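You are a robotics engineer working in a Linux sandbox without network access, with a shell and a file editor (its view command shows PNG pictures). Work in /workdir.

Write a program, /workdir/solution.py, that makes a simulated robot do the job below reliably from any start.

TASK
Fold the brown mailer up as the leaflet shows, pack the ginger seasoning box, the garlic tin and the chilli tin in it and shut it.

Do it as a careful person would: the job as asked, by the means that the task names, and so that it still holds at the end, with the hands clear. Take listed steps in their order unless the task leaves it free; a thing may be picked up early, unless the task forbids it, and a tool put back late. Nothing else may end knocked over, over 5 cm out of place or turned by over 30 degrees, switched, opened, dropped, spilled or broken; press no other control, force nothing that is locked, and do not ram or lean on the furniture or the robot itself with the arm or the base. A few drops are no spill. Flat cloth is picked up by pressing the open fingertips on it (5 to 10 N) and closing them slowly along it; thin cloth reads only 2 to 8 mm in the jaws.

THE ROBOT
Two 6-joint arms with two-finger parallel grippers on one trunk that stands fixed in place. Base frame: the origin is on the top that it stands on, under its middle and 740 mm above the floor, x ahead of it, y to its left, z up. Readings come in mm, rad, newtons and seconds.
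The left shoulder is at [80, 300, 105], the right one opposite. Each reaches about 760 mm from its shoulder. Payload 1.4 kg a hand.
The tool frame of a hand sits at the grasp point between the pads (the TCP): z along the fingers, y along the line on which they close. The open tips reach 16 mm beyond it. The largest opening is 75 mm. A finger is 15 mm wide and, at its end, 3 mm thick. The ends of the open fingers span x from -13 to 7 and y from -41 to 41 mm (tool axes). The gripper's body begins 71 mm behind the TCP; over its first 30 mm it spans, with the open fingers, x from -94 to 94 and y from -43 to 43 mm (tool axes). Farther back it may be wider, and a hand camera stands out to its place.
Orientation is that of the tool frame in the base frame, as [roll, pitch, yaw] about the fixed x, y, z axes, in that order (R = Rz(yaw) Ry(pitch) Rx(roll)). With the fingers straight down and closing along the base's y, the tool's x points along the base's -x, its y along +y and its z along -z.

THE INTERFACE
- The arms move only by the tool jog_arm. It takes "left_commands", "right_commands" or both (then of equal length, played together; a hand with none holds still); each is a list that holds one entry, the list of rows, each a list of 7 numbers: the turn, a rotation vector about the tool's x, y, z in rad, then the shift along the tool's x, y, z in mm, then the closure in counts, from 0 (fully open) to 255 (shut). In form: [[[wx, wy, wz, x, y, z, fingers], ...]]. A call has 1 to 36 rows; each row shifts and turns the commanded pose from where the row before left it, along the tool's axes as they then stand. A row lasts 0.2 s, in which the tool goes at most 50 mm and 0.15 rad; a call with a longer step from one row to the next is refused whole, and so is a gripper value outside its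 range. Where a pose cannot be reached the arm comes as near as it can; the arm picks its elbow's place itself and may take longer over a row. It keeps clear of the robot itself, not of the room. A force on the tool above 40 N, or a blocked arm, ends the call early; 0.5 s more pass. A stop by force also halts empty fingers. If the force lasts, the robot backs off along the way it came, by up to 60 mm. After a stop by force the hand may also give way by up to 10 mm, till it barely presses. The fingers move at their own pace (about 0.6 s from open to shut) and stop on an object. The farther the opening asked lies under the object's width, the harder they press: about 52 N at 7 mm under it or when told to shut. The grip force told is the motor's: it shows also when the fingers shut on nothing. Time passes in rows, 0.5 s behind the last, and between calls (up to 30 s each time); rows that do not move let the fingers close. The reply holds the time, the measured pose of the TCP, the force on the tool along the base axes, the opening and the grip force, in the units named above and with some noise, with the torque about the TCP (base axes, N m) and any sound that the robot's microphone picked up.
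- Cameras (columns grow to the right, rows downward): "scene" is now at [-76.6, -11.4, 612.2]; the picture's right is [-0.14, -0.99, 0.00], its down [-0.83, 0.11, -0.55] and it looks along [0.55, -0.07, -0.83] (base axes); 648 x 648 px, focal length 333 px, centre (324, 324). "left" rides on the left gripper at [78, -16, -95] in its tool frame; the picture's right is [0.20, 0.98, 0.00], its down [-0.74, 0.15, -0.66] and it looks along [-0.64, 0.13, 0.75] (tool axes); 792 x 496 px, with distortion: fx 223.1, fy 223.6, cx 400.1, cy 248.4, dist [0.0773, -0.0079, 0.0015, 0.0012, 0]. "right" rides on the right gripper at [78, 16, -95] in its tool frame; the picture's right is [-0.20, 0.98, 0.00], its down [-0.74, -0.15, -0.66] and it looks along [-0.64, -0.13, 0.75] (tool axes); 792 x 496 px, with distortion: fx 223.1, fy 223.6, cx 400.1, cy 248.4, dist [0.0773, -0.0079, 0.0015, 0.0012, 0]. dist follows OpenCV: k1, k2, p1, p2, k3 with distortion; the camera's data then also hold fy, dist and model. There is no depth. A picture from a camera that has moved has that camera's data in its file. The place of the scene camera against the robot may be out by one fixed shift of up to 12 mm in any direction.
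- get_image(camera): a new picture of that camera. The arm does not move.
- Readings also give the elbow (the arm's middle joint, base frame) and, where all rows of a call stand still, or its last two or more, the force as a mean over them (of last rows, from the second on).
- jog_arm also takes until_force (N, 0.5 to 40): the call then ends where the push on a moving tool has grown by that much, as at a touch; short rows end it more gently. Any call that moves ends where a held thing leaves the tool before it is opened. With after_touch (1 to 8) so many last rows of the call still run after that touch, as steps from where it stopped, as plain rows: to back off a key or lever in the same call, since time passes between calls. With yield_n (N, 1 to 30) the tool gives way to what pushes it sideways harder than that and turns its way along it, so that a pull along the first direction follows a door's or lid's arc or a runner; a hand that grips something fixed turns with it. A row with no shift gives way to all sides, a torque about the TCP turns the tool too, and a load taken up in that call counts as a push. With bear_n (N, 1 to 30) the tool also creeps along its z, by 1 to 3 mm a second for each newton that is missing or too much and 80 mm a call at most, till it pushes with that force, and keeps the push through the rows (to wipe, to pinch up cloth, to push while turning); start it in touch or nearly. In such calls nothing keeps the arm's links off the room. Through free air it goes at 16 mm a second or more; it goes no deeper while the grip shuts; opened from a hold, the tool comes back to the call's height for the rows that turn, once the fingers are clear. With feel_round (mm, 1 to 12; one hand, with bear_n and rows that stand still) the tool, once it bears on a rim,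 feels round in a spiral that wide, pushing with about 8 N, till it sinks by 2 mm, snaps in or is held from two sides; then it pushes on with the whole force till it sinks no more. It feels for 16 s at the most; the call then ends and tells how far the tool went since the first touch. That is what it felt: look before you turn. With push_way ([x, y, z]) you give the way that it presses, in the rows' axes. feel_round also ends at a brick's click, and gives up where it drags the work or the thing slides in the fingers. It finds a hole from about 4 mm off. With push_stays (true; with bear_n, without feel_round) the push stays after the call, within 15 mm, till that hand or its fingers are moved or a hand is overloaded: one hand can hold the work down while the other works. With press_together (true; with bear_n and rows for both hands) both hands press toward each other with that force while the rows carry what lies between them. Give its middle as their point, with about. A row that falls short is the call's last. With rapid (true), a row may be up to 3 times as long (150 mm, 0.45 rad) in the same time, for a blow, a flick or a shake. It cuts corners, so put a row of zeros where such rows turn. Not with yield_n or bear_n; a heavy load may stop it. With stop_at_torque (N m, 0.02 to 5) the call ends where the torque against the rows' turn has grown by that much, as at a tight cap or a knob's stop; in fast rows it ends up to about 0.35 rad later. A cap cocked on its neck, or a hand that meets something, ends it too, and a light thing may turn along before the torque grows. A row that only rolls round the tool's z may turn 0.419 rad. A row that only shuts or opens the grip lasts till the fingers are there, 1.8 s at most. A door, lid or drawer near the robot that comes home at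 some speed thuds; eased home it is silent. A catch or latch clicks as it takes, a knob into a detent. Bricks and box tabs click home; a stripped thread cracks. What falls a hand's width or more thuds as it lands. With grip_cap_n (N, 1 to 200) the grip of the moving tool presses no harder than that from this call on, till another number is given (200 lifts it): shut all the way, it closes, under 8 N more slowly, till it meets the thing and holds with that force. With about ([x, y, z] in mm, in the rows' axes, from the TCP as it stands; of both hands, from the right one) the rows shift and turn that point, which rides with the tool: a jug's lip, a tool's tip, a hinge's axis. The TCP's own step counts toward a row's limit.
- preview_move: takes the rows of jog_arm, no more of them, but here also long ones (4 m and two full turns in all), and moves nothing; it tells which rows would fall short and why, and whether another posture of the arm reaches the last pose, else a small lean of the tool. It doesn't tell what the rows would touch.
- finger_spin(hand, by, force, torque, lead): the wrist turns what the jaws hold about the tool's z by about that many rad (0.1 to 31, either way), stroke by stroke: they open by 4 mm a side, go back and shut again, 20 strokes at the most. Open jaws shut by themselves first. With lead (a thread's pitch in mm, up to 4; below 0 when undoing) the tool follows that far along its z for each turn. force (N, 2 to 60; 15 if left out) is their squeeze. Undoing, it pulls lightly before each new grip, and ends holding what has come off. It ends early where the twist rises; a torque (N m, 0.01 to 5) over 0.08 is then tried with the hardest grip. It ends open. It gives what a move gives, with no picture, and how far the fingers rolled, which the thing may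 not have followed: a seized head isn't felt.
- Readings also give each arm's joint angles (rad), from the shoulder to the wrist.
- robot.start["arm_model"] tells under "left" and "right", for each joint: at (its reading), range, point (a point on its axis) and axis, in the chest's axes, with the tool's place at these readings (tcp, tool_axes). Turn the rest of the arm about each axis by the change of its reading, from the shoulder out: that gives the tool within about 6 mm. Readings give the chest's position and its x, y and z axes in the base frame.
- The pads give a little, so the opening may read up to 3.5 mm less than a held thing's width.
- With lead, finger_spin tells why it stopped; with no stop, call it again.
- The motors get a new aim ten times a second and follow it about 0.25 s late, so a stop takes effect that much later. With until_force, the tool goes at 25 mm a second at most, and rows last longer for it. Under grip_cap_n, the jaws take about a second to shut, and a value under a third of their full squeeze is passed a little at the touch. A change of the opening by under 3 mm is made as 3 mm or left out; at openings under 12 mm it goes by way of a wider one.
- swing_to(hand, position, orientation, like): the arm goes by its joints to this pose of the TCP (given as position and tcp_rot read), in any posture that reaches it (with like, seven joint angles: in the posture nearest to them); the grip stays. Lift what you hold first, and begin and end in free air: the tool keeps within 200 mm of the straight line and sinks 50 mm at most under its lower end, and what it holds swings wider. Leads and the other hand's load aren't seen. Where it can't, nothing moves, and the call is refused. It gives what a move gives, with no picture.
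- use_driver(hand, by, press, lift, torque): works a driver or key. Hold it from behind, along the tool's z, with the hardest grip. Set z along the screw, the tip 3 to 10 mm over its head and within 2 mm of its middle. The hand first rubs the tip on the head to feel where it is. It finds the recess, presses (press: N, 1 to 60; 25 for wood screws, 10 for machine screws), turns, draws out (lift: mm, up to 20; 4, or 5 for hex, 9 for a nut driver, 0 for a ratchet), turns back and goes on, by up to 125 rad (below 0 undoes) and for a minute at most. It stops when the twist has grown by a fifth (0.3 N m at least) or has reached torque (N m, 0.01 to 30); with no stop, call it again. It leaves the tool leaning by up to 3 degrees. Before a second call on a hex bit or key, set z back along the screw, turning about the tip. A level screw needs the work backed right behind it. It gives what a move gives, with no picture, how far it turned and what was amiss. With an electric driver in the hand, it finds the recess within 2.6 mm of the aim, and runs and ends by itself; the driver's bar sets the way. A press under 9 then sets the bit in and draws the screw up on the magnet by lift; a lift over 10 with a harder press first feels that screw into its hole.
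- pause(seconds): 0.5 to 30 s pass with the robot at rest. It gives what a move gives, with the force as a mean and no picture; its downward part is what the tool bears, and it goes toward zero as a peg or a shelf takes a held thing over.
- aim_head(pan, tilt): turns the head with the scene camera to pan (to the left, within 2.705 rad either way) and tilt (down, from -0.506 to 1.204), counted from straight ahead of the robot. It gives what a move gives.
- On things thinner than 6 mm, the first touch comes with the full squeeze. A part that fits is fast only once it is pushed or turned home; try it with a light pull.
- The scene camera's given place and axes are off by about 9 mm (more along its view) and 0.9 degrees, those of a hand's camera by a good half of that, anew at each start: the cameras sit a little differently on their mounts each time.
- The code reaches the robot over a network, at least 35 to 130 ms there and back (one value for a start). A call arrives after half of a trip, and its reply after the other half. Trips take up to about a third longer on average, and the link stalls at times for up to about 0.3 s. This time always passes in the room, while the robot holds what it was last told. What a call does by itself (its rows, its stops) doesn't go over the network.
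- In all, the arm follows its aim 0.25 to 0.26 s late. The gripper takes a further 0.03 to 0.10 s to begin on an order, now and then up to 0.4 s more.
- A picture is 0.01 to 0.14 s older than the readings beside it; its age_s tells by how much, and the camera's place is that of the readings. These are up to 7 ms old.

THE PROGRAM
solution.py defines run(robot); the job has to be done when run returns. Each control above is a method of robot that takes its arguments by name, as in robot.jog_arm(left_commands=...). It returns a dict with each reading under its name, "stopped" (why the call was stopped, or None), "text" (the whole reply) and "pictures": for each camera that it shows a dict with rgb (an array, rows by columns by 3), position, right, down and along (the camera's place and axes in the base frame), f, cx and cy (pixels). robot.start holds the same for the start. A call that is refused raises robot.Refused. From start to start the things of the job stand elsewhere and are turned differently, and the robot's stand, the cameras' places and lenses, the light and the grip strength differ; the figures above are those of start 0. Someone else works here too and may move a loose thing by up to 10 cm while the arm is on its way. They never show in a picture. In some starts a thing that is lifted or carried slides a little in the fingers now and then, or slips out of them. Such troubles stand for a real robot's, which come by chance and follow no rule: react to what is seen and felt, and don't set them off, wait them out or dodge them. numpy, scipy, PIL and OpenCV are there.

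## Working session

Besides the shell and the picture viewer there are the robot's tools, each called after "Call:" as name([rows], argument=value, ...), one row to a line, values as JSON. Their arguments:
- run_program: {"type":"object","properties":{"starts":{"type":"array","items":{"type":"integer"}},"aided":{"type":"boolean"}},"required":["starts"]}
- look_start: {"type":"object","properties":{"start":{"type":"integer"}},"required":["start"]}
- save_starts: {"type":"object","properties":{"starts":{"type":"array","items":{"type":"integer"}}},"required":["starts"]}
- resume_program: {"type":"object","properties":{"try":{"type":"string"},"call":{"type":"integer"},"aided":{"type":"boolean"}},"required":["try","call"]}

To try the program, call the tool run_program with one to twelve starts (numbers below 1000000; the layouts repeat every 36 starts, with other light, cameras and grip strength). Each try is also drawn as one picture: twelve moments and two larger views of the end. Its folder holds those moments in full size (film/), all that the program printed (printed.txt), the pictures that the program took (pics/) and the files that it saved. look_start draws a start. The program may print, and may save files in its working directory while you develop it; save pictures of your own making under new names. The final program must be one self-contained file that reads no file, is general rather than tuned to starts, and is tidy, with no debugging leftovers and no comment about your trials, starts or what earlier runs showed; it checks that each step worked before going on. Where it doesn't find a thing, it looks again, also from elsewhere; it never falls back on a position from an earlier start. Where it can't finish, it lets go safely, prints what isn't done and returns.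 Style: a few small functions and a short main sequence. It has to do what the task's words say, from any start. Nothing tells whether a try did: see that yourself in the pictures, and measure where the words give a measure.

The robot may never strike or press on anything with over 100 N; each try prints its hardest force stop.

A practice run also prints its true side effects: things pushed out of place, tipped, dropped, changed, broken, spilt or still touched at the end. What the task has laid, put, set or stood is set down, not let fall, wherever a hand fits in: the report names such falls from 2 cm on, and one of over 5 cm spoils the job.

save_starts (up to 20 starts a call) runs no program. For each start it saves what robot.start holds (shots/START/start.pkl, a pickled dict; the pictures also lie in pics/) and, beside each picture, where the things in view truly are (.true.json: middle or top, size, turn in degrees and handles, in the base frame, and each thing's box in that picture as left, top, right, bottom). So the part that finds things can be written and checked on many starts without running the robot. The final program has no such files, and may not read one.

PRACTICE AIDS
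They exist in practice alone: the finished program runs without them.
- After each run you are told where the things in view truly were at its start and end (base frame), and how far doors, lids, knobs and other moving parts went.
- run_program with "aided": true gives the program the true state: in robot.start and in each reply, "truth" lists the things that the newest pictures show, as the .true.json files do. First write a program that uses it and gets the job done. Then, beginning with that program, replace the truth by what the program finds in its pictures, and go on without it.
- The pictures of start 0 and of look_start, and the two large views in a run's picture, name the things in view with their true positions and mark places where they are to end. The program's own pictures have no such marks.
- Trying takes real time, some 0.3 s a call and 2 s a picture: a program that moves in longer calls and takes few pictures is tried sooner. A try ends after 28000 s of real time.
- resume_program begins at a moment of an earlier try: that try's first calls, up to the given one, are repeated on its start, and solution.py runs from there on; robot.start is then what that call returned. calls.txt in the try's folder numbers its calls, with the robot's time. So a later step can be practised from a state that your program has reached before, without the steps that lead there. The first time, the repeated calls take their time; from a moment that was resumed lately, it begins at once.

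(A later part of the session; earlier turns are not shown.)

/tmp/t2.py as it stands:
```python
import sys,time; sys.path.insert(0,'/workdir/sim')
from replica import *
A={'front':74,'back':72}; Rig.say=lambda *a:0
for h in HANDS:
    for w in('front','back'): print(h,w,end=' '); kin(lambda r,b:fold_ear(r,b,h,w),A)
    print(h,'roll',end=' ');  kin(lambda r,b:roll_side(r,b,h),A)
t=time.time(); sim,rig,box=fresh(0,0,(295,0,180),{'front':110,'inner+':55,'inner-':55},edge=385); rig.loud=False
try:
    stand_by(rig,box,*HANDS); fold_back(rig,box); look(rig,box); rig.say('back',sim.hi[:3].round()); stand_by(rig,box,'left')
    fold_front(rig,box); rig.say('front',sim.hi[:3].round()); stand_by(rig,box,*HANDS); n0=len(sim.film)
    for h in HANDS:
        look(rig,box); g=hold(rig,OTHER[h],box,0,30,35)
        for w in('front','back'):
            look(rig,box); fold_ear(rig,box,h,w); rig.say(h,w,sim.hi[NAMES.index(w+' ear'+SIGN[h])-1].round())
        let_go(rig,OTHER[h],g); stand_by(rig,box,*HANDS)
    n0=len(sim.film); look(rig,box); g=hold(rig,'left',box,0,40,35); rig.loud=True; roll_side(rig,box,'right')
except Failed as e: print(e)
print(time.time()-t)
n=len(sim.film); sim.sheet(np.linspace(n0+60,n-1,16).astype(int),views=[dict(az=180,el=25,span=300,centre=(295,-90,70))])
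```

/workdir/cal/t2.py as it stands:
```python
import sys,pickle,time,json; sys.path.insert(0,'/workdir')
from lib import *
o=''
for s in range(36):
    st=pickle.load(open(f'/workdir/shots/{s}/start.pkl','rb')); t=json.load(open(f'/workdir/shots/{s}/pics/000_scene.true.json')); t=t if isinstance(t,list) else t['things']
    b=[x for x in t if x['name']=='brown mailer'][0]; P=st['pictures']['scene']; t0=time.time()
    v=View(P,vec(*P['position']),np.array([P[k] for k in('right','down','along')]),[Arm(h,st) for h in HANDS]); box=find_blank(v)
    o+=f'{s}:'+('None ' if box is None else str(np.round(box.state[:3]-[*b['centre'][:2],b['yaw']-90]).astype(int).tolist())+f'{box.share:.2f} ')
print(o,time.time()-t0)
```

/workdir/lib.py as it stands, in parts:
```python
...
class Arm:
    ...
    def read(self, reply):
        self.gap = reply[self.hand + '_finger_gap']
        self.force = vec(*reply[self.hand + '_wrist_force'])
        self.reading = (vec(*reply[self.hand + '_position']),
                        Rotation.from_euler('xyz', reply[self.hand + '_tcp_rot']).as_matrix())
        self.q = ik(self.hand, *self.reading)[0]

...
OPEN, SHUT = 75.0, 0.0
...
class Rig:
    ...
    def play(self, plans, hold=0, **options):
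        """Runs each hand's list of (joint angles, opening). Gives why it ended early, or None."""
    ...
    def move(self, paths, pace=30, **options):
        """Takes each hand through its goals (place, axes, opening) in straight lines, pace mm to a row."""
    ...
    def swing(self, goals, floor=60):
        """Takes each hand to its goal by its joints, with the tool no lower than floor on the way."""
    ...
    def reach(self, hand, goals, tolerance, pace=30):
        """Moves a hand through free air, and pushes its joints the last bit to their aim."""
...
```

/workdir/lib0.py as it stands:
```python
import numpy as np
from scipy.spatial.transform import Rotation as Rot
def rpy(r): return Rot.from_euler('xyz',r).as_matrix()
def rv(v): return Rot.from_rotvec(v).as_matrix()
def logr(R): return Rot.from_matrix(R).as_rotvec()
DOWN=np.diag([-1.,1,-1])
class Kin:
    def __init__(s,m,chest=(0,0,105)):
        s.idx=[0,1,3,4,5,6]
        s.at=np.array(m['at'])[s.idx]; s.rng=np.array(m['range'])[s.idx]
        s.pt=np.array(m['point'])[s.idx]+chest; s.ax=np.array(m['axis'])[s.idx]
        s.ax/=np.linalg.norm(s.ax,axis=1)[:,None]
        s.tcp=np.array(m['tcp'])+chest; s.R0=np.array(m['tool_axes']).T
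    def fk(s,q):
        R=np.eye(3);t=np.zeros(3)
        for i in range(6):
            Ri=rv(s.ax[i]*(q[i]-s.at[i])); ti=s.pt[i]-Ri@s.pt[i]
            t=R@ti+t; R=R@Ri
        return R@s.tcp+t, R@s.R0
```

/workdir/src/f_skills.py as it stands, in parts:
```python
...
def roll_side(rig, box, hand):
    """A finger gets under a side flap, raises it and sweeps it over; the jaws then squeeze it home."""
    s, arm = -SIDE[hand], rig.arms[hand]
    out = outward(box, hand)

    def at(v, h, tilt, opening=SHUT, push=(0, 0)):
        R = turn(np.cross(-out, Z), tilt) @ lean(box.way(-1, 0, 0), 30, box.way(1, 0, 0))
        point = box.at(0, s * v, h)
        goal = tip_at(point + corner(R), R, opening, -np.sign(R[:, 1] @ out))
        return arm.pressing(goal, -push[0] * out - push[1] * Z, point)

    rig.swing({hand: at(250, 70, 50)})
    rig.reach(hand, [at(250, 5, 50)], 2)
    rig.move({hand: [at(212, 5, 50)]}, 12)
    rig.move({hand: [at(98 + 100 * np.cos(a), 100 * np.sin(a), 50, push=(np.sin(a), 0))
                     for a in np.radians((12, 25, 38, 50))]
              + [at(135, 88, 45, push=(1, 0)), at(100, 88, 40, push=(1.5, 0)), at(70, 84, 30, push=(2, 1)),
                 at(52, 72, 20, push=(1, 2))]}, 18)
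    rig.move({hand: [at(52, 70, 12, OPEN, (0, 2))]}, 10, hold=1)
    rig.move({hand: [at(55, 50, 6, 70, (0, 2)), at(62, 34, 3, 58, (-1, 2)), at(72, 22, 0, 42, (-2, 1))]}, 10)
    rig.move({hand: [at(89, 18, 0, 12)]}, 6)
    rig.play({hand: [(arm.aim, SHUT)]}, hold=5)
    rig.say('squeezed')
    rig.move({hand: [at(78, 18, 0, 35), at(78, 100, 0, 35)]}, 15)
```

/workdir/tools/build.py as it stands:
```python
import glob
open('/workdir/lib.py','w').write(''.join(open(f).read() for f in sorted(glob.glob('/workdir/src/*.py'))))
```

```bash
cd /workdir; cat sim/replica.py; cat tools/dry.py; cat tools/v.py; cat solution.py
```

```text
"""Local MuJoCo stand-in for the robot and the mailer (development only)."""
import sys,pickle,copy; sys.path.insert(0,'/workdir')
import mujoco, lib
from lib import *
from scipy.spatial import ConvexHull
K=vec(250,330,330,16,15,9); DT=0.002
def f(*a): return ' '.join(f'{x:.6g}' for x in np.ravel(a))
def mm(*a): return f(np.ravel(a)/1000)
def arm_xml(h,err):
    s=-SIDE[h]; j=lambda i,ax,ref=0: f'<joint name="{h}{i}" axis="{f(ax)}" ref="{ref}" armature="{.1 if i<3 else .004}" damping="{K[i]*.05}" frictionloss="{K[i]*FRICTION[i]}"/>'
    I=lambda m:f'<inertial pos="0 0 0" mass="{m}" diaginertia="{f([m*.002]*3)}"/>'
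    G='class="g"'; fing=''
    for sg,n in((1,'a'),(-1,'b')):
        fing+=f'<body name="{h}{n}" gravcomp="1">{I(.05)}<joint name="{h}{n}" type="slide" axis="0 {sg} 0" range="-0.0005 0.0375" damping="40" armature=".2"/><geom name="{h}_tip{n}" class="pad" mesh="tip{n}"/><geom name="{h}_root{n}" class="pad" mesh="root{n}"/></body>'
    cy=16*s
    return f'''<body pos="{mm(base_of(h)+err[:3])}" gravcomp="1">{I(1)}<joint name="{h}sag" type="slide" axis="0 0 1" stiffness="6000" damping="200"/>
<body gravcomp="1">{I(.5)}{j(0,Z*s)}<body pos=".02 0 0" gravcomp="1">{I(.5)}{j(1,Y)}<geom name="{h}_upper" {G} type="capsule" fromto="0 0 0 0 0 .264" size=".04"/>
<body pos="0 0 .264" gravcomp="1">{I(.5)}{j(2,Y,np.pi/2)}<geom name="{h}_fore" {G} type="capsule" fromto="0 0 .03 .245 0 .06" size=".035"/>
<body pos=".245 0 .06" gravcomp="1">{I(.3)}{j(3,Y)}<geom name="{h}_link" {G} type="capsule" fromto="0 0 0 .074 0 0" size=".033"/><geom name="{h}_m5" {G} type="box" pos=".074 0 .06" size=".03 .03 .03"/>
<body pos=".074 0 0" gravcomp="1">{I(.3)}{j(4,-Z*s,np.pi/2)}<body gravcomp="1">{I(.3)}{j(5,X*s)}
<body name="{h}" pos="{mm(rot(Y*np.pi/2)@(-WRIST+err[3:6]))}" quat="{f(Rotation.from_matrix(rot(Y*np.pi/2)@rot(np.radians(err[6:]))).as_quat()[[3,0,1,2]])}" gravcomp="1">{I(.1)}
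<geom name="{h}_body" {G} type="box" pos="{mm(-42,0,-80)}" size="{mm(48,44,13)}"/><geom name="{h}_motor" {G} type="cylinder" pos="{mm(-44,0,-120)}" size=".031 .04"/>
<geom name="{h}_cam" {G} type="box" pos="{mm(80,cy,-98)}" size="{mm(13,13,13)}"/><geom name="{h}_stick" {G} type="capsule" fromto="{mm(-15,cy*.4,-125,78,cy,-100)}" size=".005"/>
{fing}</body></body></body></body></body></body></body></body>'''
def model_xml(P):
    assets=''
    for sg,n in((1,'a'),(-1,'b')):
        ring=lambda z,x0,t:[(x,sg*y,z) for x in(x0,7) for y in(0,t)]
        assets+=f'<mesh name="tip{n}" vertex="{mm(ring(16,-7,3)+ring(-14,-26,3+30*P["slope"]))}"/><mesh name="root{n}" vertex="{mm(ring(-14,-26,3+30*P["slope"])+ring(-58,-80,3+66*P["slope"]))}"/>'
    def panel(n):
        nonlocal assets
        parent,pt,way,o=PANELS[n]; o=o.copy()
        if n.startswith('inner'): o[:,1]=o[:,1].clip(-230,230)
        if 'ear' in n: o[:,0]=np.sign(o[:,0])*abs(o[:,0]).clip(60.5)
        if n=='base': o[:,1]=o[:,1].clip(-97,97); o[:,0]=o[:,0].clip(-55.2,55.2)
        o=o[ConvexHull(o).vertices]; assets+=f'<mesh name="{n}" vertex="{mm([(*p,z) for p in o for z in (0,3)])}"/>'
        kids=''.join(panel(c) for c in NAMES if PANELS[c][0]==n)
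        g=f'<geom name="{n}" class="card" mesh="{n}"/>'
        if not parent: return f'<body name="base"><freejoint name="base"/>{g}{kids}</body>'
        t=np.cross(way,Z)[:2]; on=o[abs((o-pt[:2])@way[:2])<1]@t; k=P['k']*np.ptp(on)/1000
        return f'<body name="{n}"><joint name="{n}" pos="{mm(pt)}" axis="{f(way[1],-way[0],0)}" stiffness="{k}" damping="{k*.04}" frictionloss="{k*np.radians(8)}" solimpfriction=".9999 .9999 .001" solreffriction=".004 1" armature="2e-5" range="-2.5 3.1"/>{g}{kids}</body>'
    box=panel('base'); arms=''.join(arm_xml(h,P['err'][h]) for h in HANDS)
    act=''.join(f'<position joint="{h}{i}" kp="{K[i]}"/>' for h in HANDS for i in range(6))+''.join(f'<position name="{h}{n}" joint="{h}{n}" kp="15000" forcelimited="true" forcerange="-52 52"/>' for h in HANDS for n in 'ab')
    eq=''.join(f'<joint joint1="{h}a" joint2="{h}b" solref=".004 1" solimp=".99 .999 .001"/>' for h in HANDS)
    return f'''<mujoco><compiler angle="radian"/><option timestep="{DT}" integrator="implicitfast" cone="elliptic" impratio="5" iterations="30" noslip_iterations="2"><flag multiccd="enable"/></option>
<default><geom solref=".004 1" solimp=".98 .995 .001"/><default class="g"><geom contype="1" conaffinity="6" friction="{P['body']}" priority="2"/></default><default class="pad"><geom type="mesh" contype="1" conaffinity="6" friction="{P['pad']} .004" condim="4" priority="2"/></default>
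<default class="card"><geom type="mesh" contype="2" conaffinity="7" density="150" friction="{P['card']}"/></default></default>
<asset>{assets}</asset><worldbody><geom name="table" type="box" contype="4" conaffinity="3" priority="1" friction="{P['table']}" pos="{mm(P['edge']-500,0,-20)}" size=".5 .8 .02"/>{arms}{box}</worldbody><equality>{eq}</equality><actuator>{act}</actuator></mujoco>'''
START=pickle.load(open('/workdir/shots/20/start.pkl','rb'))
class Sim:
    class Refused(Exception): pass
    def __init__(s,seed=0,noise=1.0,**over):
        r=s.rng=np.random.default_rng(seed); u=lambda a,b:(a+b)/2+noise*r.uniform(-1,1)*(b-a)/2
        s.noise=noise; s.P=P=dict(grip=u(.36,.44),k=u(.6,.9),pad=u(1.0,1.4),body=.7,card=u(.4,.7),table=u(.35,.75),edge=u(335,450),slope=u(.27,.38),err={h:noise*r.normal(0,[.7,.7,.5,.7,.7,.3,.3,.3,.3]) for h in HANDS}); P.update(over)
        m=s.m=mujoco.MjModel.from_xml_string(model_xml(P)); d=s.d=mujoco.MjData(m)
        s.qa={h:np.array([m.joint(f'{h}{i}').qposadr[0] for i in range(6)]) for h in HANDS}
        s.ha=np.array([m.joint(n).qposadr[0] for n in NAMES[1:]]); s.hi=np.zeros(16); s.lo=np.zeros(16); s.b0=m.joint('base').qposadr[0]
        s.cmd={}; s.grip={}; s.cap={}; s.target={}; s.ga={}; s.latched=set(); s.film=[]; s.bumps={}; s.fmax=0; s.n=0; s.tag=''
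        s.owner=np.array([0 if m.geom(i).name.startswith('left_') else 1 if m.geom(i).name.startswith('right_') else -1 for i in range(m.ngeom)])
        for i,h in enumerate(HANDS):
            p,R=vec(300,300*SIDE[h],300),lean(X,45,-X); s.cmd[h]=(p,R); q=ik(h,p,R)[0]; d.qpos[s.qa[h]]=q; d.ctrl[6*i:6*i+6]=q; s.target[h]=q
            s.grip[h]=s.ga[h]=75.; s.cap[h]=52*P['grip']
            for n in 'ab': d.joint(h+n).qpos=.0375; d.actuator(h+n).ctrl=.0375
        s.put(230,0,180)
    def put(s,x,y,front,peaks={}):
        a=np.radians(front)/2; s.d.qpos[s.b0:s.b0+7]=x/1e3,y/1e3,0.0002,np.cos(a),0,0,np.sin(a)
        for n,p in peaks.items():
            i=NAMES.index(n)-1; s.hi[i]=p; s.d.qpos[s.ha[i]]=np.radians(.6*(p-30)+6)
        s.plastic(); mujoco.mj_forward(s.m,s.d); s.start=dict(START,**s.reply())
    def angles(s): return np.degrees(s.d.qpos[s.ha])
    def state(s):
        b=s.d.body('base'); R=b.xmat.reshape(3,3); return np.r_[b.xpos[:2]*1e3,np.degrees(np.arctan2(R[1,0],R[0,0]))%360,s.angles()]
    def plastic(s):
        a=s.angles(); s.hi=np.maximum(s.hi,a); s.lo=np.minimum(s.lo,a)
        rest=.6*(s.hi-30).clip(0)+.6*(s.lo+30).clip(None,0)
        for sd in '+-':
            i=[NAMES.index(n+sd)-1 for n in('outer','top','inner')]
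            if sd not in s.latched and abs(a[i].sum()-270)<4 and a[i[0]]>85:
                s.latched.add(sd)
                for n in('outer','top','inner'): s.m.joint(n+sd).stiffness[:]*=10; s.m.joint(n+sd).damping[:]*=10
            if sd in s.latched: rest[i]=90
        s.m.qpos_spring[s.ha]=np.radians(rest)
    def forces(s):
        F=np.zeros((2,3)); w=np.zeros(6); c=s.d.contact; o=s.owner[c.geom]
        for i in np.flatnonzero(o.max(1)>=0):
            mujoco.mj_contactForce(s.m,s.d,i,w); g=c.frame[i].reshape(3,3).T@w[:3]; k=int(o[i,1]>=0); F[o[i,k]]+=g*(1 if k else -1)
            a,b=s.m.geom(c.geom[i,k]).name,s.m.geom(c.geom[i,1-k]).name
            if w[0]>.3 and '_tip' not in a and '_root' not in a: key=a[0].upper()+a[a.index('_'):]+':'+b; s.bumps[key]=max(s.bumps.get(key,0),w[0])
        return F
    def tick(s):
        d=s.d
        for i,h in enumerate(HANDS):
            d.ctrl[6*i:6*i+6]+=(s.target[h]-d.ctrl[6*i:6*i+6])*.12
            s.ga[h]+=np.clip(s.grip[h]-s.ga[h],-2.5,2.5)
            for n in 'ab': a=s.m.actuator(h+n); a.forcerange[:]=-s.cap[h],52; d.ctrl[a.id]=(s.ga[h]-(8 if s.ga[h]<.5 else 0))/2000
        mujoco.mj_step(s.m,d,10); s.plastic(); s.n+=1
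        if s.n%10==0: s.film.append((s.tag,d.geom_xpos.copy(),d.geom_xmat.copy()))
    def reading(s,h): return fk(h,s.d.qpos[s.qa[h]])[:2]
    def reply(s,stopped=None):
        r=dict(text='',stopped=stopped,clock=s.d.time); F=s.forces()
        for i,h in enumerate(HANDS):
            p,R=s.reading(h); r[h+'_position']=p; r[h+'_tcp_rot']=Rotation.from_matrix(R).as_euler('xyz')
            r[h+'_finger_gap']=max(0,2000*s.d.joint(h+'a').qpos[0]-.7); r[h+'_wrist_force']=F[i]+s.rng.normal(0,1.2*s.noise,3); r[h+'_wrist_torque']=np.zeros(3)
        return r
    def jog_arm(s,until_force=None,grip_cap_n=None,**k):
        rows={h:k[h+'_commands'][0] for h in HANDS if h+'_commands' in k}; stopped=None; F0=s.F=s.forces()
        for h in rows:
            if grip_cap_n: s.cap[h]=min(grip_cap_n,52)*s.P['grip']
        for i in range(len(next(iter(rows.values())))):
            old=dict(s.cmd); n=10
            for h in rows:
                assert np.linalg.norm(rows[h][i][:3])<.15 and np.linalg.norm(rows[h][i][3:6])<50
                s.grip[h]=75*(1-rows[h][i][6]/255)
                if until_force: n=max(n,int(np.linalg.norm(rows[h][i][3:6])*2))
            for t in range(1,n+1):
                for h in rows:
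                    r=np.array(rows[h][i][:6])*t/n; p,R=old[h]; s.cmd[h]=(p+R@r[3:],R@rot(r[:3]))
                    if t%2==0: s.target[h]=ik(h,*s.cmd[h])[0]
                s.tick()
                if t%2==0:
                    F=s.F=.5*s.F+.5*s.forces(); big=np.linalg.norm(F,axis=1).max(); s.fmax=max(s.fmax,big)
                    if big>40: stopped='force'
                    if until_force and max(np.linalg.norm((F-F0)[HANDS.index(h)]) for h in rows)>until_force: stopped='touch'
                    if stopped: break
            if stopped:
                for h in rows: s.cmd[h]=s.reading(h); s.target[h]=ik(h,*s.cmd[h])[0]
                break
        for _ in range(30): s.tick()
        return s.reply(stopped)
    def pause(s,seconds):
        for _ in range(int(seconds*50)): s.tick()
        return s.reply()
    def aim_head(s,**k): return s.reply()
    def shapes(s):
        if not hasattr(s,'_sh'):
            s._sh=[]; m=s.m
            for i in range(m.ngeom):
                g=m.geom(i); z=g.size; t=g.type[0]; ring=np.array([(np.cos(a),np.sin(a),0) for a in np.arange(10)*np.pi/5])*z[0]
                if t==7: k=g.dataid[0]; v=m.mesh_vert[m.mesh_vertadr[k]:][:m.mesh_vertnum[k]].astype(float)
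                elif t==6: v=np.array([(a,b,c) for a in(-1,1) for b in(-1,1) for c in(-1,1)])*z
                else: v=np.r_[ring+Z*z[1],ring-Z*z[1]]
                H=ConvexHull(v); n=g.name
                col=(225,225,225) if n=='table' else (90,110,170) if n.startswith('left_') else (100,160,100) if n.startswith('right_') else (235,150,90) if 'ear' in n else (200,120,160) if 'wing' in n else (230,200,110) if n[:3] in('inn','top','tuc') else (205,165,115)
                s._sh.append((n,v,H.equations,H.simplices,col))
        return s._sh
    def draw(s,frame=-1,az=200,el=30,span=420,size=330,centre=None):
        tag,xp,xm=s.film[frame]; e=vec(np.cos(np.radians(az))*np.cos(np.radians(el)),np.sin(np.radians(az))*np.cos(np.radians(el)),np.sin(np.radians(el)))
        r=unit(np.cross(Z,e)); A=np.array([r,np.cross(r,e),e]); c=vec(*s.state()[:2],55) if centre is None else vec(*centre); k=size/span
        im=np.full((size,size,3),255,np.uint8); zb=np.full((size,size),-1e9); ids=np.full((size,size),-1); yy,xx=np.mgrid[:size,:size]
        for i,(n,v,eq,tri,col) in enumerate(s.shapes()):
            if n.endswith(('upper','fore')): continue
            R=A@xm[i].reshape(3,3); w=(v@R.T*1e3+A@(xp[i]*1e3-c))*k+(size/2,size/2,0)
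            for t,q in zip(tri,eq):
                nn=R@q[:3]
                if nn[2]<1e-3: continue
                mk=np.zeros((size,size),np.uint8); cv2.fillConvexPoly(mk,np.int32(w[t,:2]*16),1,shift=4); mk=mk>0
                z=(w[t[0],2]-((xx[mk]-w[t[0],0])*nn[0]+(yy[mk]-w[t[0],1])*nn[1])/nn[2]).clip(w[t,2].min(),w[t,2].max()); ok=z>zb[mk]; a,b=yy[mk][ok],xx[mk][ok]
                zb[a,b]=z[ok]; im[a,b]=np.array(col)*(.55+.45*abs(nn@unit(vec(.3,-.5,.8)))); ids[a,b]=i
        im[1:,1:][(ids[1:,1:]!=ids[:-1,1:])|(ids[1:,1:]!=ids[1:,:-1])]=40
        cv2.putText(im,f'{frame} {tag}',(3,12),0,.4,(200,0,0),1); return im
    def sheet(s,frames,cols=4,views=({},),out='/workdir/out/a.png'):
        from PIL import Image
        ims=[s.draw(fr,**v) for v in views for fr in frames]
        while len(ims)%cols: ims.append(ims[0]*0+255)
        Image.fromarray(np.vstack([np.hstack(ims[i:i+cols]) for i in range(0,len(ims),cols)])).save(out)
def I(v): return '('+','.join(str(int(round(x))) for x in v)+')'
SH={n:(''.join(w[0] for w in n.rstrip('+-').split()) if 'ear' in n else n.rstrip('+-')[:2])+(n[-1] if n[-1] in '+-' else '') for n in NAMES}
def show(st): return I(st[:3])+' '+' '.join(f"{SH[n]}={a:.0f}" for n,a in zip(NAMES[1:],st[3:]) if abs(a)>2.5)
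class SRig(Rig):
    loud=False
    def __init__(s,sim):
        Rig.__init__(s,sim)
        for a in s.arms.values(): a.set_error(np.r_[np.zeros(8),2.5,np.zeros(6)])
    def play(s,plans,**k):
        r=Rig.play(s,plans,**k); sim=s.robot
        if s.loud or (r and r!='touch' and s.loud is not None):
            o=f'{len(sim.film)-1} {sim.tag}'
            for h in plans: a=s.arms[h]; p,R=a.pose(); o+=f" {h[0].upper()}{I(p+R[:,2]*TIP)} e{I(p-a.goal[0])} F{I(a.force)} g{a.gap:.0f}"
            print(o,r or '','|',show(sim.state()),' '.join(f'{k}{v:.0f}' for k,v in sim.bumps.items())); sim.bumps={}
        return r
    def say(s,*a):
        sim=s.robot
        if s.loud is not None: print(len(sim.film)-1,*a,'|',show(sim.state()),' '.join(f'{k}{v:.0f}' for k,v in sim.bumps.items())); sim.bumps={}
def look(rig,box,*a,**k):
    sim=rig.robot
    if not isinstance(sim,Sim): return True
    box.state[:]=sim.state()+sim.noise*sim.rng.normal(0,np.r_[1,1,.4,np.ones(16)*1.5]); return True
lib.look=look
def fresh(seed=0,noise=1.0,pose=(230,0,180),peaks={},**over):
    sim=Sim(seed,noise,**over); sim.put(*pose,peaks); sim.pause(.5); rig=SRig(sim); box=Box(*pose); look(rig,box); return sim,rig,box

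class Ideal:
    """no physics: perfect tracking, records joint room and nearness to the mast"""
    def __init__(s):
        s.P={h:[vec(300,300*SIDE[h],300),lean(X,45,-X),75] for h in HANDS}; s.start=dict(START,**s.out()); s.clear(); s.film=[0]; s.tag=''; s.bumps={}
    def clear(s): s.room={h:(9,0) for h in HANDS}; s.mast=999; s.base=999; s.t=0
    def out(s):
        r=dict(text='',stopped=None)
        for h,(p,R,g) in s.P.items(): r.update({h+'_position':p,h+'_tcp_rot':Rotation.from_matrix(R).as_euler('xyz'),h+'_finger_gap':max(g,20),h+'_wrist_force':np.zeros(3)})
        return r
    def jog_arm(s,**k):
        s.t+=.6+.2*max(len(k.get(h+'_commands',[[]])[0]) for h in HANDS)
        for h in HANDS:
            for row in k.get(h+'_commands',[[]])[0]:
                p,R,g=s.P[h]; p=p+R@row[3:6]; R=R@rot(row[:3]); s.P[h]=[p,R,75*(1-row[6]/255)]
                q,room=ik(h,p,R); s.room[h]=min(s.room[h],(room,int(np.minimum(q-Q_LOW,Q_HIGH-q).argmin())+1))
                pts=[p+R@a for a in(Z*16,WRIST,vec(80,0,-95))]; s.mast=min(s.mast,*(np.hypot(*a[:2]) for a in pts)); s.base=min(s.base,np.hypot(*(pts[1]-base_of(h))[:2]))
        return s.out()
    def aim_head(s,**k): return s.out()
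def kin(skill,angles={},poses=((245,-20),(295,0),(345,0),(245,-100),(295,-120),(345,-120))):
    for x,y in poses:
        r=Ideal(); rig=Rig(r)
        for a in rig.arms.values(): a.set_error(np.r_[np.zeros(8),2.5,np.zeros(6)])
        box=Box(x,y,180).bent(angles); stand_by(rig,box,*HANDS); r.clear(); e=''
        try: skill(rig,box)
        except Failed as x_: e=str(x_)
        print(e and f'[{x},{y}: {e[4:9]}{e[e.find(chr(91)):]}]' or ''.join(f'{h[0]}{r.room[h][0]:.2f}j{r.room[h][1]} ' for h in HANDS if r.room[h][0]<9)+f'm{r.mast:.0f} b{r.base:.0f}',end=' | ')
    print(f't{r.t:.0f}')
"""ideal robot, vision stubbed: catches joint limits and crashes before a real run"""
import sys,os,pickle,json,glob,shutil
sys.path.insert(0,'/workdir')
S=int(sys.argv[1]); d=f'/tmp/dry_start{S}'; shutil.rmtree(d,ignore_errors=True); os.makedirs(d); os.chdir(d)
import lib
from lib import *
class Fake:
    class Refused(Exception): pass
    def __init__(s):
        s.start=pickle.load(open(f'/workdir/shots/{S%36}/start.pkl','rb')); T={}
        for f in glob.glob(f'/workdir/shots/{S%36}/pics/*.true.json'):
            t=json.load(open(f))
            for x in (t if isinstance(t,list) else t['things']): T[x['name']]=x
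        s.start['truth']=list(T.values()); s.t=0
        s.P={h:[np.array(s.start[h+'_position']),Rotation.from_euler('xyz',s.start[h+'_tcp_rot']).as_matrix(),75] for h in HANDS}
    def out(s,stopped=None):
        r=dict(s.start,text='',stopped=stopped,clock=s.t)
        for h,(p,R,g) in s.P.items():
            r[h+'_position']=list(p); r[h+'_tcp_rot']=list(Rotation.from_matrix(R).as_euler('xyz')); r[h+'_finger_gap']=g
        return r
    def jog_arm(s,**k):
        s.t+=0.6
        for h in HANDS:
            rows=k.get(h+'_commands',[[]])[0]
            for row in rows:
                assert np.linalg.norm(row[:3])<0.15 and np.linalg.norm(row[3:6])<50,('long row',row)
                s.t+=0.2/len([x for x in k if 'commands' in x])
                p,R,g=s.P[h]; p=p+R@row[3:6]; R=R@rot(row[:3]); g=75*(1-row[6]/255); s.P[h]=[p,R,g]
        return s.out()
    def swing_to(s,hand,position,orientation,**k):
        s.P[hand][:2]=np.array(position),Rotation.from_euler('xyz',orientation).as_matrix(); s.t+=2
        return s.out()
    def __getattr__(s,n): return lambda **k:s.out()
_fit=lib.fit
def fit(views,state,spread,cs,reaches):
    if views[0].rgb.shape[0]==648 and spread[0]==60: return _fit(views,state,spread,cs,reaches)
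    return state,1.0,300
lib.fit=fit
lib.DRY=True
import solution
f=Fake(); solution.run(f); print('dry time',round(f.t))
"""v.py [-c x0 y0 x1 y1] [-k scale] [-n cols] [-o t|b|n overlay] run_start:call ..."""
import sys,os,glob; sys.path.insert(0,'/workdir'); os.makedirs('/tmp/x',exist_ok=True); os.chdir('/tmp/x')
from spy import *
from PIL import Image
a=sys.argv[1:]; crop=None; k=1; cols=2; ov='n'; ims=[]; gamma=1
while a:
    x=a.pop(0)
    if x=='-c': crop=[int(a.pop(0)) for _ in range(4)]
    elif x=='-k': k=float(a.pop(0))
    elif x=='-n': cols=int(a.pop(0))
    elif x=='-o': ov=a.pop(0)
    elif x=='-g': gamma=float(a.pop(0))
    else:
        r,cs=x.split(':'); n,s=r.split('_'); d=glob.glob(f'/workdir/runs/{int(n):03d}_start{s}')+glob.glob(f'/workdir/runs/{int(n):03d}_start{s}_*')
        for c in cs.split(','):
            v=load_view(f'{d[0]}/v/{int(c):04d}.pkl'); v.rgb=(255*(v.rgb/255)**gamma).astype(np.uint8); st={'n':None,'t':v.truth,'b':v.box.state if v.box else None}[ov]
            if ov=='t' and v.box: st=np.r_[v.box.state[:3],st[3:]]
            im=draw(v,st,k)
            if ov!='n':
                for arm in v.arms.values():
                    p,R=arm.pose()
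                    for sg in(1,-1):
                        for xx in(7,-7):
                            m=(v.project(p+R@vec(xx,sg*arm.gap/2,16))+.5)*k-.5
                            if abs(m).max()<3000: cv2.circle(im,tuple(m.round().astype(int).tolist()),2,(0,255,0) if xx>0 else (0,255,255),-1)
            if crop: im=im[int(crop[1]*k):int(crop[3]*k),int(crop[0]*k):int(crop[2]*k)]
            im=np.ascontiguousarray(im); cv2.putText(im,f'{s}:{c}',(4,16),0,.55,(255,255,0),1); ims.append(im)
H=max(i.shape[0] for i in ims); W=max(i.shape[1] for i in ims); ims=[np.pad(i,((0,H-i.shape[0]),(0,W-i.shape[1]),(0,0))) for i in ims]
while len(ims)%cols: ims.append(ims[0]*0)
Image.fromarray(np.vstack([np.hstack(ims[i:i+cols]) for i in range(0,len(ims),cols)])).save('/workdir/out/a.png')
import sys; sys.path.insert(0,'/workdir')
from spy import *
@guarded
def run(robot):
    rig=begin(robot,'/workdir/runs/018_start20/mark_placed.pkl'); box=rig.box; rig.loud=False
    h,o='left','right'; arm=rig.arms[h]
    rig.view('scene')
    def sync():
        if not getattr(lib,'DRY',0): box.state=rig.robot.true_state()
    def bend(a):
        sync(); c,w=box.at(56.5,-30,3),box.way(1,0,0); ax=np.cross(w,Z); R=level_hand(arm,c,w,a-90)
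        pinch(rig,h,c,w,63.5*np.cos(np.radians(box['front'])),R); foot=c-1.5*Z
        g=lambda b,op,r=9: tip_at(foot+turn(ax,b-90)@Z*r,turn(ax,b-90)@R,op)
        rig.move({h:[g(b,SHUT) for b in np.linspace(90,a,4)[1:]]},25,hold=1); rig.say('held',a,I(arm.force))
        m=box['front']; m=np.clip(m,50,120)
        rig.move({h:[g((a+m)/2,SHUT),g(m,SHUT,12),g(m,30,12),g(m,40,80)]},25,hold=1); rig.say('   free')
    def push(a):
        sync(); c,w=box.at(56.5,-30,1.5),box.way(1,0,0); ax=np.cross(w,Z); R=frame(-Z,Y)
        g=lambda b: tip_at(c+turn(ax,b)@(45*w+4*Z),R,SHUT); m=box['front']+25
        rig.swing({h:backed(g(m),50,Z)}); rig.move({h:[g(b) for b in np.linspace(m,a,6)]},15,hold=2); rig.say('pushed',a,I(arm.force))
        rig.move({h:[g(b) for b in np.linspace(a,m,6)[1:]]+[backed(g(m),50,Z)]},20,hold=1); rig.say('   free')
    bend(90); bend(45); bend(90); bend(45); push(25); push(2); push(2)
    sync()
    if box['front']>42: bend(90); bend(110); bend(130)
    else:
        rig.tag='lever'; lever_up(rig,h,box.at(56.5,-45,3),box.way(1,0,0),63.5*np.cos(np.radians(box['front']))); rig.say('lever'); sync()
        if box['front']>42: bend(90); bend(110); bend(130)
    sync(); rig.loud=True; rig.tag='hold'
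    R=lean(-Y,42,Y); g=tip_at(box.at(-32,-25,3)+7*abs(R[2,0])*Z,R,36)
    rig.swing({h:backed(g,80,Z)}); rig.move({h:[backed(g,6,Z)]}); rig.move({h:[backed(g,1,vec(0,9,-13))]},6)
    R=lean(Y,30,-Y); rig.tag='over'; A=rig.arms[o]
    for top in (160,185):
        sync(); c,w=box.at(56.5,15,1.5),box.way(1,0,0); ax=np.cross(w,Z); m=box['front']-20
        g=lambda b: tip_at(c+turn(ax,b)@(50*w-4*Z),R,SHUT); d=np.zeros(3)
        rig.swing({o:backed(g(m),70,Z)}); rig.move({o:[g(m)]})
        for b in [100,120,135,148,160,170,178,185]:
            if b>top: break
            rig.move({o:[backed(g(b),1,d)]},15,hold=2); d=np.clip(d+(g(b)[0]-A.pose()[0])*(1,1,0),-25,25)
        rig.move({o:[g(b) for b in np.linspace(top,m,7)[1:]]+[backed(g(m),70,Z)]},30,hold=1)
    rig.mark('end')
```

```bash
cd /workdir; ls runs/018_start20 runs/018_start23 | head -50; grep -n "def lever_up" -A22 -r --include=*.py . | head -60; grep -rn "def level_hand" -A14 --include=*.py . | head -40; tail -22 runs/018_start20/log.txt | cut -c1-200
```

```text
runs/018_start20:
calls.txt
film
film.png
log.txt
mark_end.pkl
mark_front.pkl
mark_levered.pkl
mark_placed.pkl
pics
printed.txt
solution.py
v

runs/018_start23:
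calls.txt
film
film.png
log.txt
mark_end.pkl
mark_front.pkl
mark_levered.pkl
mark_placed.pkl
pics
printed.txt
solution.py
v
#112 hold L(284,54,13) e(0,0,0) F(0,0,-2) g40  | T(317,7,2)184 fr=60
#113 hold L(285,45,2) e(1,-9,11) F(-2,9,24) g40  | T(321,-5,2)184 fr=60
#114 lid down R(465,-18,74) e(-1,2,1) F(-4,-2,0) g0  | T(321,-6,2)184 fr=60
#115 lid down R(461,-19,-12) e(-3,1,3) F(0,0,6) g0  | T(322,-7,3)184 t2 fr=60 ba=-14 li=-6 be-=2
#116 lid down R(458,-22,-30) e(1,-2,2) F(3,0,5) g0  | T(327,-10,4)183 t3 fr=60 ba=-30 li=-7 be-=2
#117 lid down R(459,-16,-44) e(12,4,3) F(5,2,3) g0  | T(328,-11,4)183 t3 fr=60 ba=-38 li=-7 be-=2
#119 lid down R(467,-14,78) e(8,2,1) F(-2,-2,0) g0  | T(328,-11,3)183 t1 fr=60 ba=-17 li=-2
#120 t=252 lid after | T(328,-11,3)183 t1 fr=60 ba=-17 li=-2
#121 front back R(251,-71,111) e(0,0,-1) F(2,1,1) g0  | T(328,-12,3)183 t1 fr=60 ba=-17 li=-2
#122 front back R(192,-71,37) e(-1,-1,0) F(1,2,1) g0  | T(328,-12,3)183 t1 fr=52 ba=-17 li=-2
#123 t=259 F (1,2,1) | T(328,-12,3)183 t1 fr=52 ba=-17 li=-2
#124 front back R(252,-64,113) e(1,6,0) F(0,0,-1) g0  | T(328,-12,3)183 t1 fr=66 ba=-17 li=-2
#125 front back R(249,-69,115) e(-2,2,2) F(-1,-1,-1) g0  | T(328,-12,3)183 t1 fr=66 ba=-17 li=-2
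#126 front back R(181,-71,24) e(-1,-1,1) F(2,2,0) g0  | T(328,-12,3)183 t1 fr=66 ba=-17 li=-2
#127 t=268 F (1,1,0) | T(328,-12,3)183 t1 fr=66 ba=-17 li=-2
#128 front back R(254,-67,113) e(3,4,0) F(0,1,-1) g0  | T(329,-13,3)183 t1 fr=67 ba=-17 li=-2
#129 front back R(250,-70,113) e(-1,0,0) F(0,0,0) g0  | T(329,-13,3)183 t1 fr=67 ba=-17 li=-2
#130 front back R(177,-72,9) e(-1,-1,0) F(0,0,1) g0  | T(329,-13,3)183 t1 fr=67 ba=-17 li=-2
#131 t=277 F (1,0,2) | T(329,-13,3)183 t1 fr=67 ba=-17 li=-2
#132 front back R(253,-66,113) e(2,4,0) F(0,0,0) g0  | T(329,-13,3)183 t1 fr=67 ba=-17 li=-2
#133 front back L(299,33,99) e(5,-4,3) F(0,-1,-1) g40  | T(336,-10,17)181 t17 fr=66 ba=-17 li=-2
#134 t=281 MARK end | T(335,-10,16)181 t15 fr=65 ba=-17 li=-2
```

```bash
cd /workdir; cat runs/018_start20/solution.py | head -90; grep -n "^def " lib0.py | tail -20; grep -n "lever\|MARK" runs/018_start20/log.txt | head -40 | cut -c1-160
```

```text
import sys; sys.path.insert(0,'/workdir')
from spy import *
def look(rig,box,hand):
    v=rig.view(hand); box.state[3:]=rig.robot.true_state()[3:]
    if getattr(lib,'DRY',0): box['front']=45
    sp=np.zeros(19); sp[:3]=20,20,8; sp[3]=3
    st,sh,n=fit([v],box.state,sp,(1,0.3),(25,15,10,5,2.5)); box.state=st; rig.say('look',st[:4],round(sh,2),n)
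@guarded
def run(robot):
    rig=begin(robot); box=rig.box=find_blank(rig.view('scene'))
    rig.loud=False; rig.park(*HANDS); h='left'
    r=calibrate(rig,box,[h]); rig.say('cal',round(r,2),box.state[:3],rig.arms[h].error)
    def geo(v=None):
        if v is None: v=min((-45,45),key=lambda v:box.at(56.5,v,3)[0])
        return box.at(56.5,v,3),box.way(1,0,0),63.5*np.cos(np.radians(box['front']))
    for i in range(6):
        if box['front']>43: break
        rig.tag='lever'; rig.loud=i>1; lever_up(rig,h,*geo()); look(rig,box,h)
    rig.mark('levered'); rig.tag='carry'; rig.loud=True
    X0={20:255,23:215}[START%36]
    for i in range(3):
        carry(rig,h,box,vec(X0,0,180),v=-30); look(rig,box,h)
        if abs(box.state[2]-180)<8: break
    rig.loud=False
    rig.park(h); rig.aim_head(box.middle); rig.view('scene')
    r=calibrate(rig,box,HANDS,5); rig.say('cal',round(r,2),box.state[:3],rig.arms[h].error,rig.arms['right'].error); rig.mark('placed')
    rig.loud=True; rig.tag='press'
    press_over(rig,h,*geo(-45),{20:160,23:182}[START%36]); look(rig,box,h); rig.park(h); rig.view('scene'); rig.mark('front')
    rig.tag='hold'; hold_down(rig,h,box.at(-20,-60,3),lean(-Y,40,Y))
    o='right'; rig.tag='lid down'; R=lean(Y,20,-Y)
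    hinge=box.at(-119.5,30,3); arc=lambda a: tip_at(hinge+70*vec(np.cos(np.radians(a)),0,np.sin(np.radians(a))),R,SHUT)
    rig.swing({o:backed(arc(0),70,Z)})
    for a in (-15,-30,-45):
        if rig.move({o:[arc(a)]},6,until_force=15): break
    rig.view('scene'); let_go(rig,o,120); rig.view('scene'); rig.say('lid after')
    rig.tag='front back'; hinge=box.at(56.5,55,1.5); R=lean(Y,20,-Y)
    arc=lambda a: tip_at(hinge+turn(Y,a)@vec(-48,0,5),R,SHUT)
    for low in (40,20,3):
        rig.swing({o:backed(arc(115),70,Z)}); rig.move({o:[arc(a) for a in np.linspace(115,low,8)]},12); rig.say('F',I(rig.take(rig.robot.pause(seconds=1))['right_wrist_force']))
        rig.move({o:[arc(a) for a in np.linspace(low,115,6)]+[backed(arc(115),70,Z)]},25)
    let_go(rig,h); rig.view('scene'); rig.mark('end')
3:def rpy(r): return Rot.from_euler('xyz',r).as_matrix()
4:def rv(v): return Rot.from_rotvec(v).as_matrix()
5:def logr(R): return Rot.from_matrix(R).as_rotvec()
4:#40 lever L(330,182,71) e(-1,1,-1) F(-1,1,1) g61  | T(256,119,2)14 fr=36
5:#41 lever L(326,183,7) e(-4,2,1) F(0,1,1) g61  | T(256,119,2)14 fr=36
6:#42 lever L(332,179,4) e(2,-1,-2) F(-2,1,0) g61  | T(256,119,2)14 fr=36
7:#43 lever L(333,179,5) e(3,-1,-1) F(-2,0,-1) g61  | T(256,119,2)14 fr=36
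8:#44 lever L(331,179,5) e(1,-2,-1) F(2,0,0) g61  | T(256,119,2)14 fr=36
9:#45 lever L(330,181,5) e(0,0,0) F(0,0,-2) g61  | T(256,119,2)14 fr=36
10:#46 lever L(328,182,-2) e(-2,1,4) F(3,-2,16) g61  | T(256,119,2)14 fr=36
11:#47 lever L(308,179,-1) e(-21,-1,5) F(-3,-6,16) g2  | T(262,121,2)15 fr=81
12:#48 lever L(304,175,4) e(2,1,8) F(-5,2,29) g10  | T(259,121,2)13 fr=125
13:#49 lever L(341,182,82) e(4,-1,-1) F(-3,1,-1) g75  | T(261,120,2)14 fr=64
15:#50 t=98 MARK levered | T(261,120,2)14 fr=64
34:#93 t=201 MARK placed | T(266,5,2)179 fr=62
48:#107 t=230 MARK front | T(317,7,2)184 fr=61 ba=-2
74:#134 t=281 MARK end | T(335,-10,16)181 t15 fr=65 ba=-17 li=-2
```

```bash
cd /workdir; python3 - <<'E'
s=open('src/f_skills.py').read()
a=s.index("    rig.swing({hand: at(250, 70, 50)})")
s=s[:a]+'''    rig.swing({hand: at(250, 70, 50)})
    rig.reach(hand, [at(250, 5, 50)], 2)
    rig.move({hand: [at(212, 5, 50)]}, 12)
    rig.move({hand: [at(98 + 100 * np.cos(a), 100 * np.sin(a), 50, push=(np.sin(a), 0))
                     for a in np.radians((12, 25, 38, 50))]
              + [at(135, 88, 40, push=(1, 0)), at(100, 90, 20, push=(1.5, 0)), at(72, 88, 0, push=(2, 1))]}, 18)
    rig.move({hand: [at(66, 86, -5, 70, (1, 1))]}, 10, hold=1)
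    rig.move({hand: [at(64, 52, -5, 66, (0, 2)), at(66, 36, -3, 48, (-1, 2)), at(76, 22, 0, 32, (-2, 1))]}, 10)
    rig.move({hand: [at(89, 18, 0, 12)]}, 6)
    rig.play({hand: [(arm.aim, SHUT)]}, hold=5)
    rig.move({hand: [at(78, 18, 0, 35), at(78, 100, 0, 35)]}, 15)
'''
open('src/f_skills.py','w').write(s)
E
python3 tools/build.py; sed -i 's/^for h in HANDS:$/for h in ():/' /tmp/t2.py; python3 /tmp/t2.py
```

```text
222 back [110. 140.  13.] | (290,-4,184) fr=49 ba=71 li=6 tu=-3 in+=20 in-=20 R_m5:tuck1 R_body:lid4 R_body:tuck1
329 front [137. 140.  13.] | (292,-4,182) fr=71 ba=59 tu=-3 in+=20 in-=20 
415 left front 143.0 | (293,-5,182) fr=71 ba=60 tu=-3 in+=20 fe-=76 in-=20 
462 left back 134.0 | (294,-6,181) fr=71 ba=65 tu=-3 in+=20 fe-=76 be-=70 in-=20 
570 right front 143.0 | (294,-5,182) fr=71 ba=64 tu=-3 fe+=76 in+=20 fe-=76 be-=70 in-=20 
617 right back 135.0 | (294,-5,182) fr=71 ba=67 tu=-3 fe+=75 be+=71 in+=20 fe-=76 be-=70 in-=20 
701  R(302,-255,72) e(0,0,0) F(0,0,0) g0  | (294,-4,182) fr=71 ba=66 tu=-3 fe+=75 be+=71 in+=20 fe-=76 be-=70 in-=20 
709  R(302,-254,8) e(0,0,0) F(0,0,0) g0  | (295,-4,182) fr=71 ba=66 tu=-3 fe+=75 be+=71 in+=20 fe-=76 be-=70 in-=20 
716  R(303,-222,5) e(2,-5,-2) F(-2,-6,2) g0  | (295,-4,182) fr=71 ba=66 tu=-3 fe+=75 be+=71 in+=21 fe-=76 be-=70 in-=20 
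745  R(296,-73,92) e(0,-3,0) F(0,-1,1) g0  | (296,-4,183) fr=68 ba=62 tu=-3 fe+=82 be+=81 ou+=74 to+=40 in+=44 fe-=76 be-=70 in-=20 
753  R(298,-105,92) e(1,-2,0) F(0,-1,1) g69  | (296,-4,183) fr=67 ba=62 tu=-3 fe+=76 be+=71 ou+=43 to+=28 in+=35 fe-=76 be-=70 in-=20 
764  R(297,-108,25) e(2,-2,1) F(0,-1,2) g31  | (295,-3,182) fr=67 ba=63 tu=-3 fe+=83 be+=83 to+=82 in+=81 fe-=76 be-=70 in-=20 
770  R(297,-104,22) e(-1,-4,0) F(0,-1,2) g11  | (296,-3,182) fr=67 ba=63 tu=-3 fe+=88 be+=87 ou+=9 to+=88 in+=84 fe-=76 be-=70 in-=20 
779  R(297,-99,22) e(0,0,0) F(-1,0,2) g2  | (296,-3,182) fr=66 ba=63 tu=-3 fe+=89 be+=88 ou+=11 to+=88 in+=85 fe-=76 be-=70 in-=20 
790  R(297,-99,103) e(-1,1,-1) F(0,0,0) g34  | (296,-3,183) fr=65 ba=62 tu=-3 fe+=76 be+=71 ou+=32 to+=43 in+=43 fe-=76 be-=70 in-=20 
23.9770565032959
```

View /workdir/out/a.png

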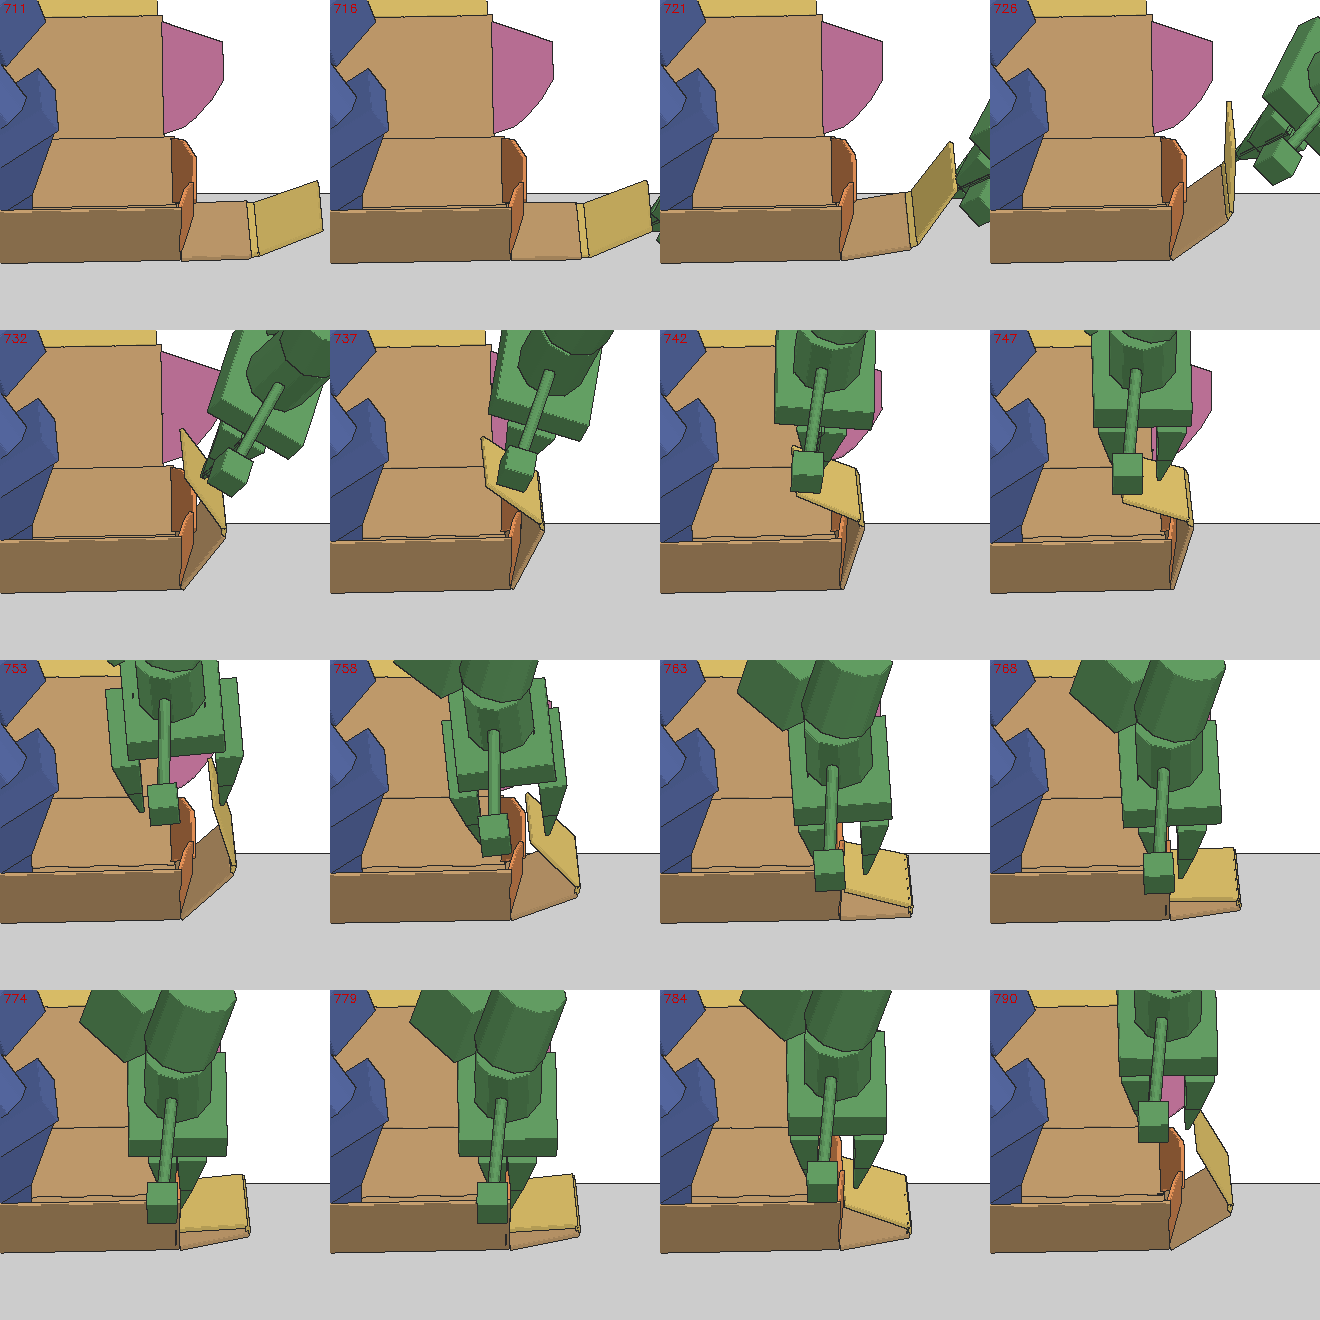

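```bash
cd /workdir; python3 - <<'E'
s=open('src/f_skills.py').read()
a=s.index("              + [at(135, 88, 40"); b=s.index("    rig.move({hand: [at(64, 52")
s=s[:a]+'''              + [at(140, 88, 25, 30, (1, 0)), at(115, 90, 0, 70, (1.5, 0)), at(64, 84, -5, 70, (2, 1))]}, 18)
'''+s[b:]
open('src/f_skills.py','w').write(s)
E
python3 tools/build.py; python3 /tmp/t2.py | tail -9
```

```text
701  R(302,-255,72) e(0,0,0) F(0,0,0) g0  | (294,-4,182) fr=71 ba=66 tu=-3 fe+=75 be+=71 in+=20 fe-=76 be-=70 in-=20 
709  R(302,-254,8) e(0,0,0) F(0,0,0) g0  | (295,-4,182) fr=71 ba=66 tu=-3 fe+=75 be+=71 in+=20 fe-=76 be-=70 in-=20 
716  R(303,-222,5) e(2,-5,-2) F(-2,-6,2) g0  | (295,-4,182) fr=71 ba=66 tu=-3 fe+=75 be+=71 in+=21 fe-=76 be-=70 in-=20 
747  R(297,-100,90) e(0,-3,0) F(0,-1,1) g69  | (296,-4,183) fr=68 ba=62 tu=-3 fe+=82 be+=81 ou+=73 to+=46 in+=46 fe-=76 be-=70 in-=20 
756  R(303,-86,66) e(0,0,0) F(-3,-1,11) g48 force | (299,-5,184) fr=68 ba=62 tu=-3 fe+=103 be+=99 ou+=85 to+=9 in+=96 fe-=76 be-=70 in-=20 
764  R(308,-87,66) e(0,0,0) F(-5,-3,16) g22 force | (304,-5,185) fr=71 ba=62 tu=-3 fe+=120 be+=101 ou+=95 to+=-3 in+=108 fe-=76 be-=70 in-=20 
773  R(309,-87,66) e(1,0,1) F(-4,-3,14) g22  | (305,-5,185) fr=72 ba=61 tu=-3 fe+=123 be+=101 ou+=96 in+=105 fe-=76 be-=70 in-=20 
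778  R(311,-85,65) e(0,0,0) F(-5,-3,14) g26 force | (307,-5,184) fr=73 ba=61 tu=-3 fe+=127 be+=103 ou+=95 to+=24 in+=80 fe-=76 be-=70 in-=20 
26.414722204208374
```

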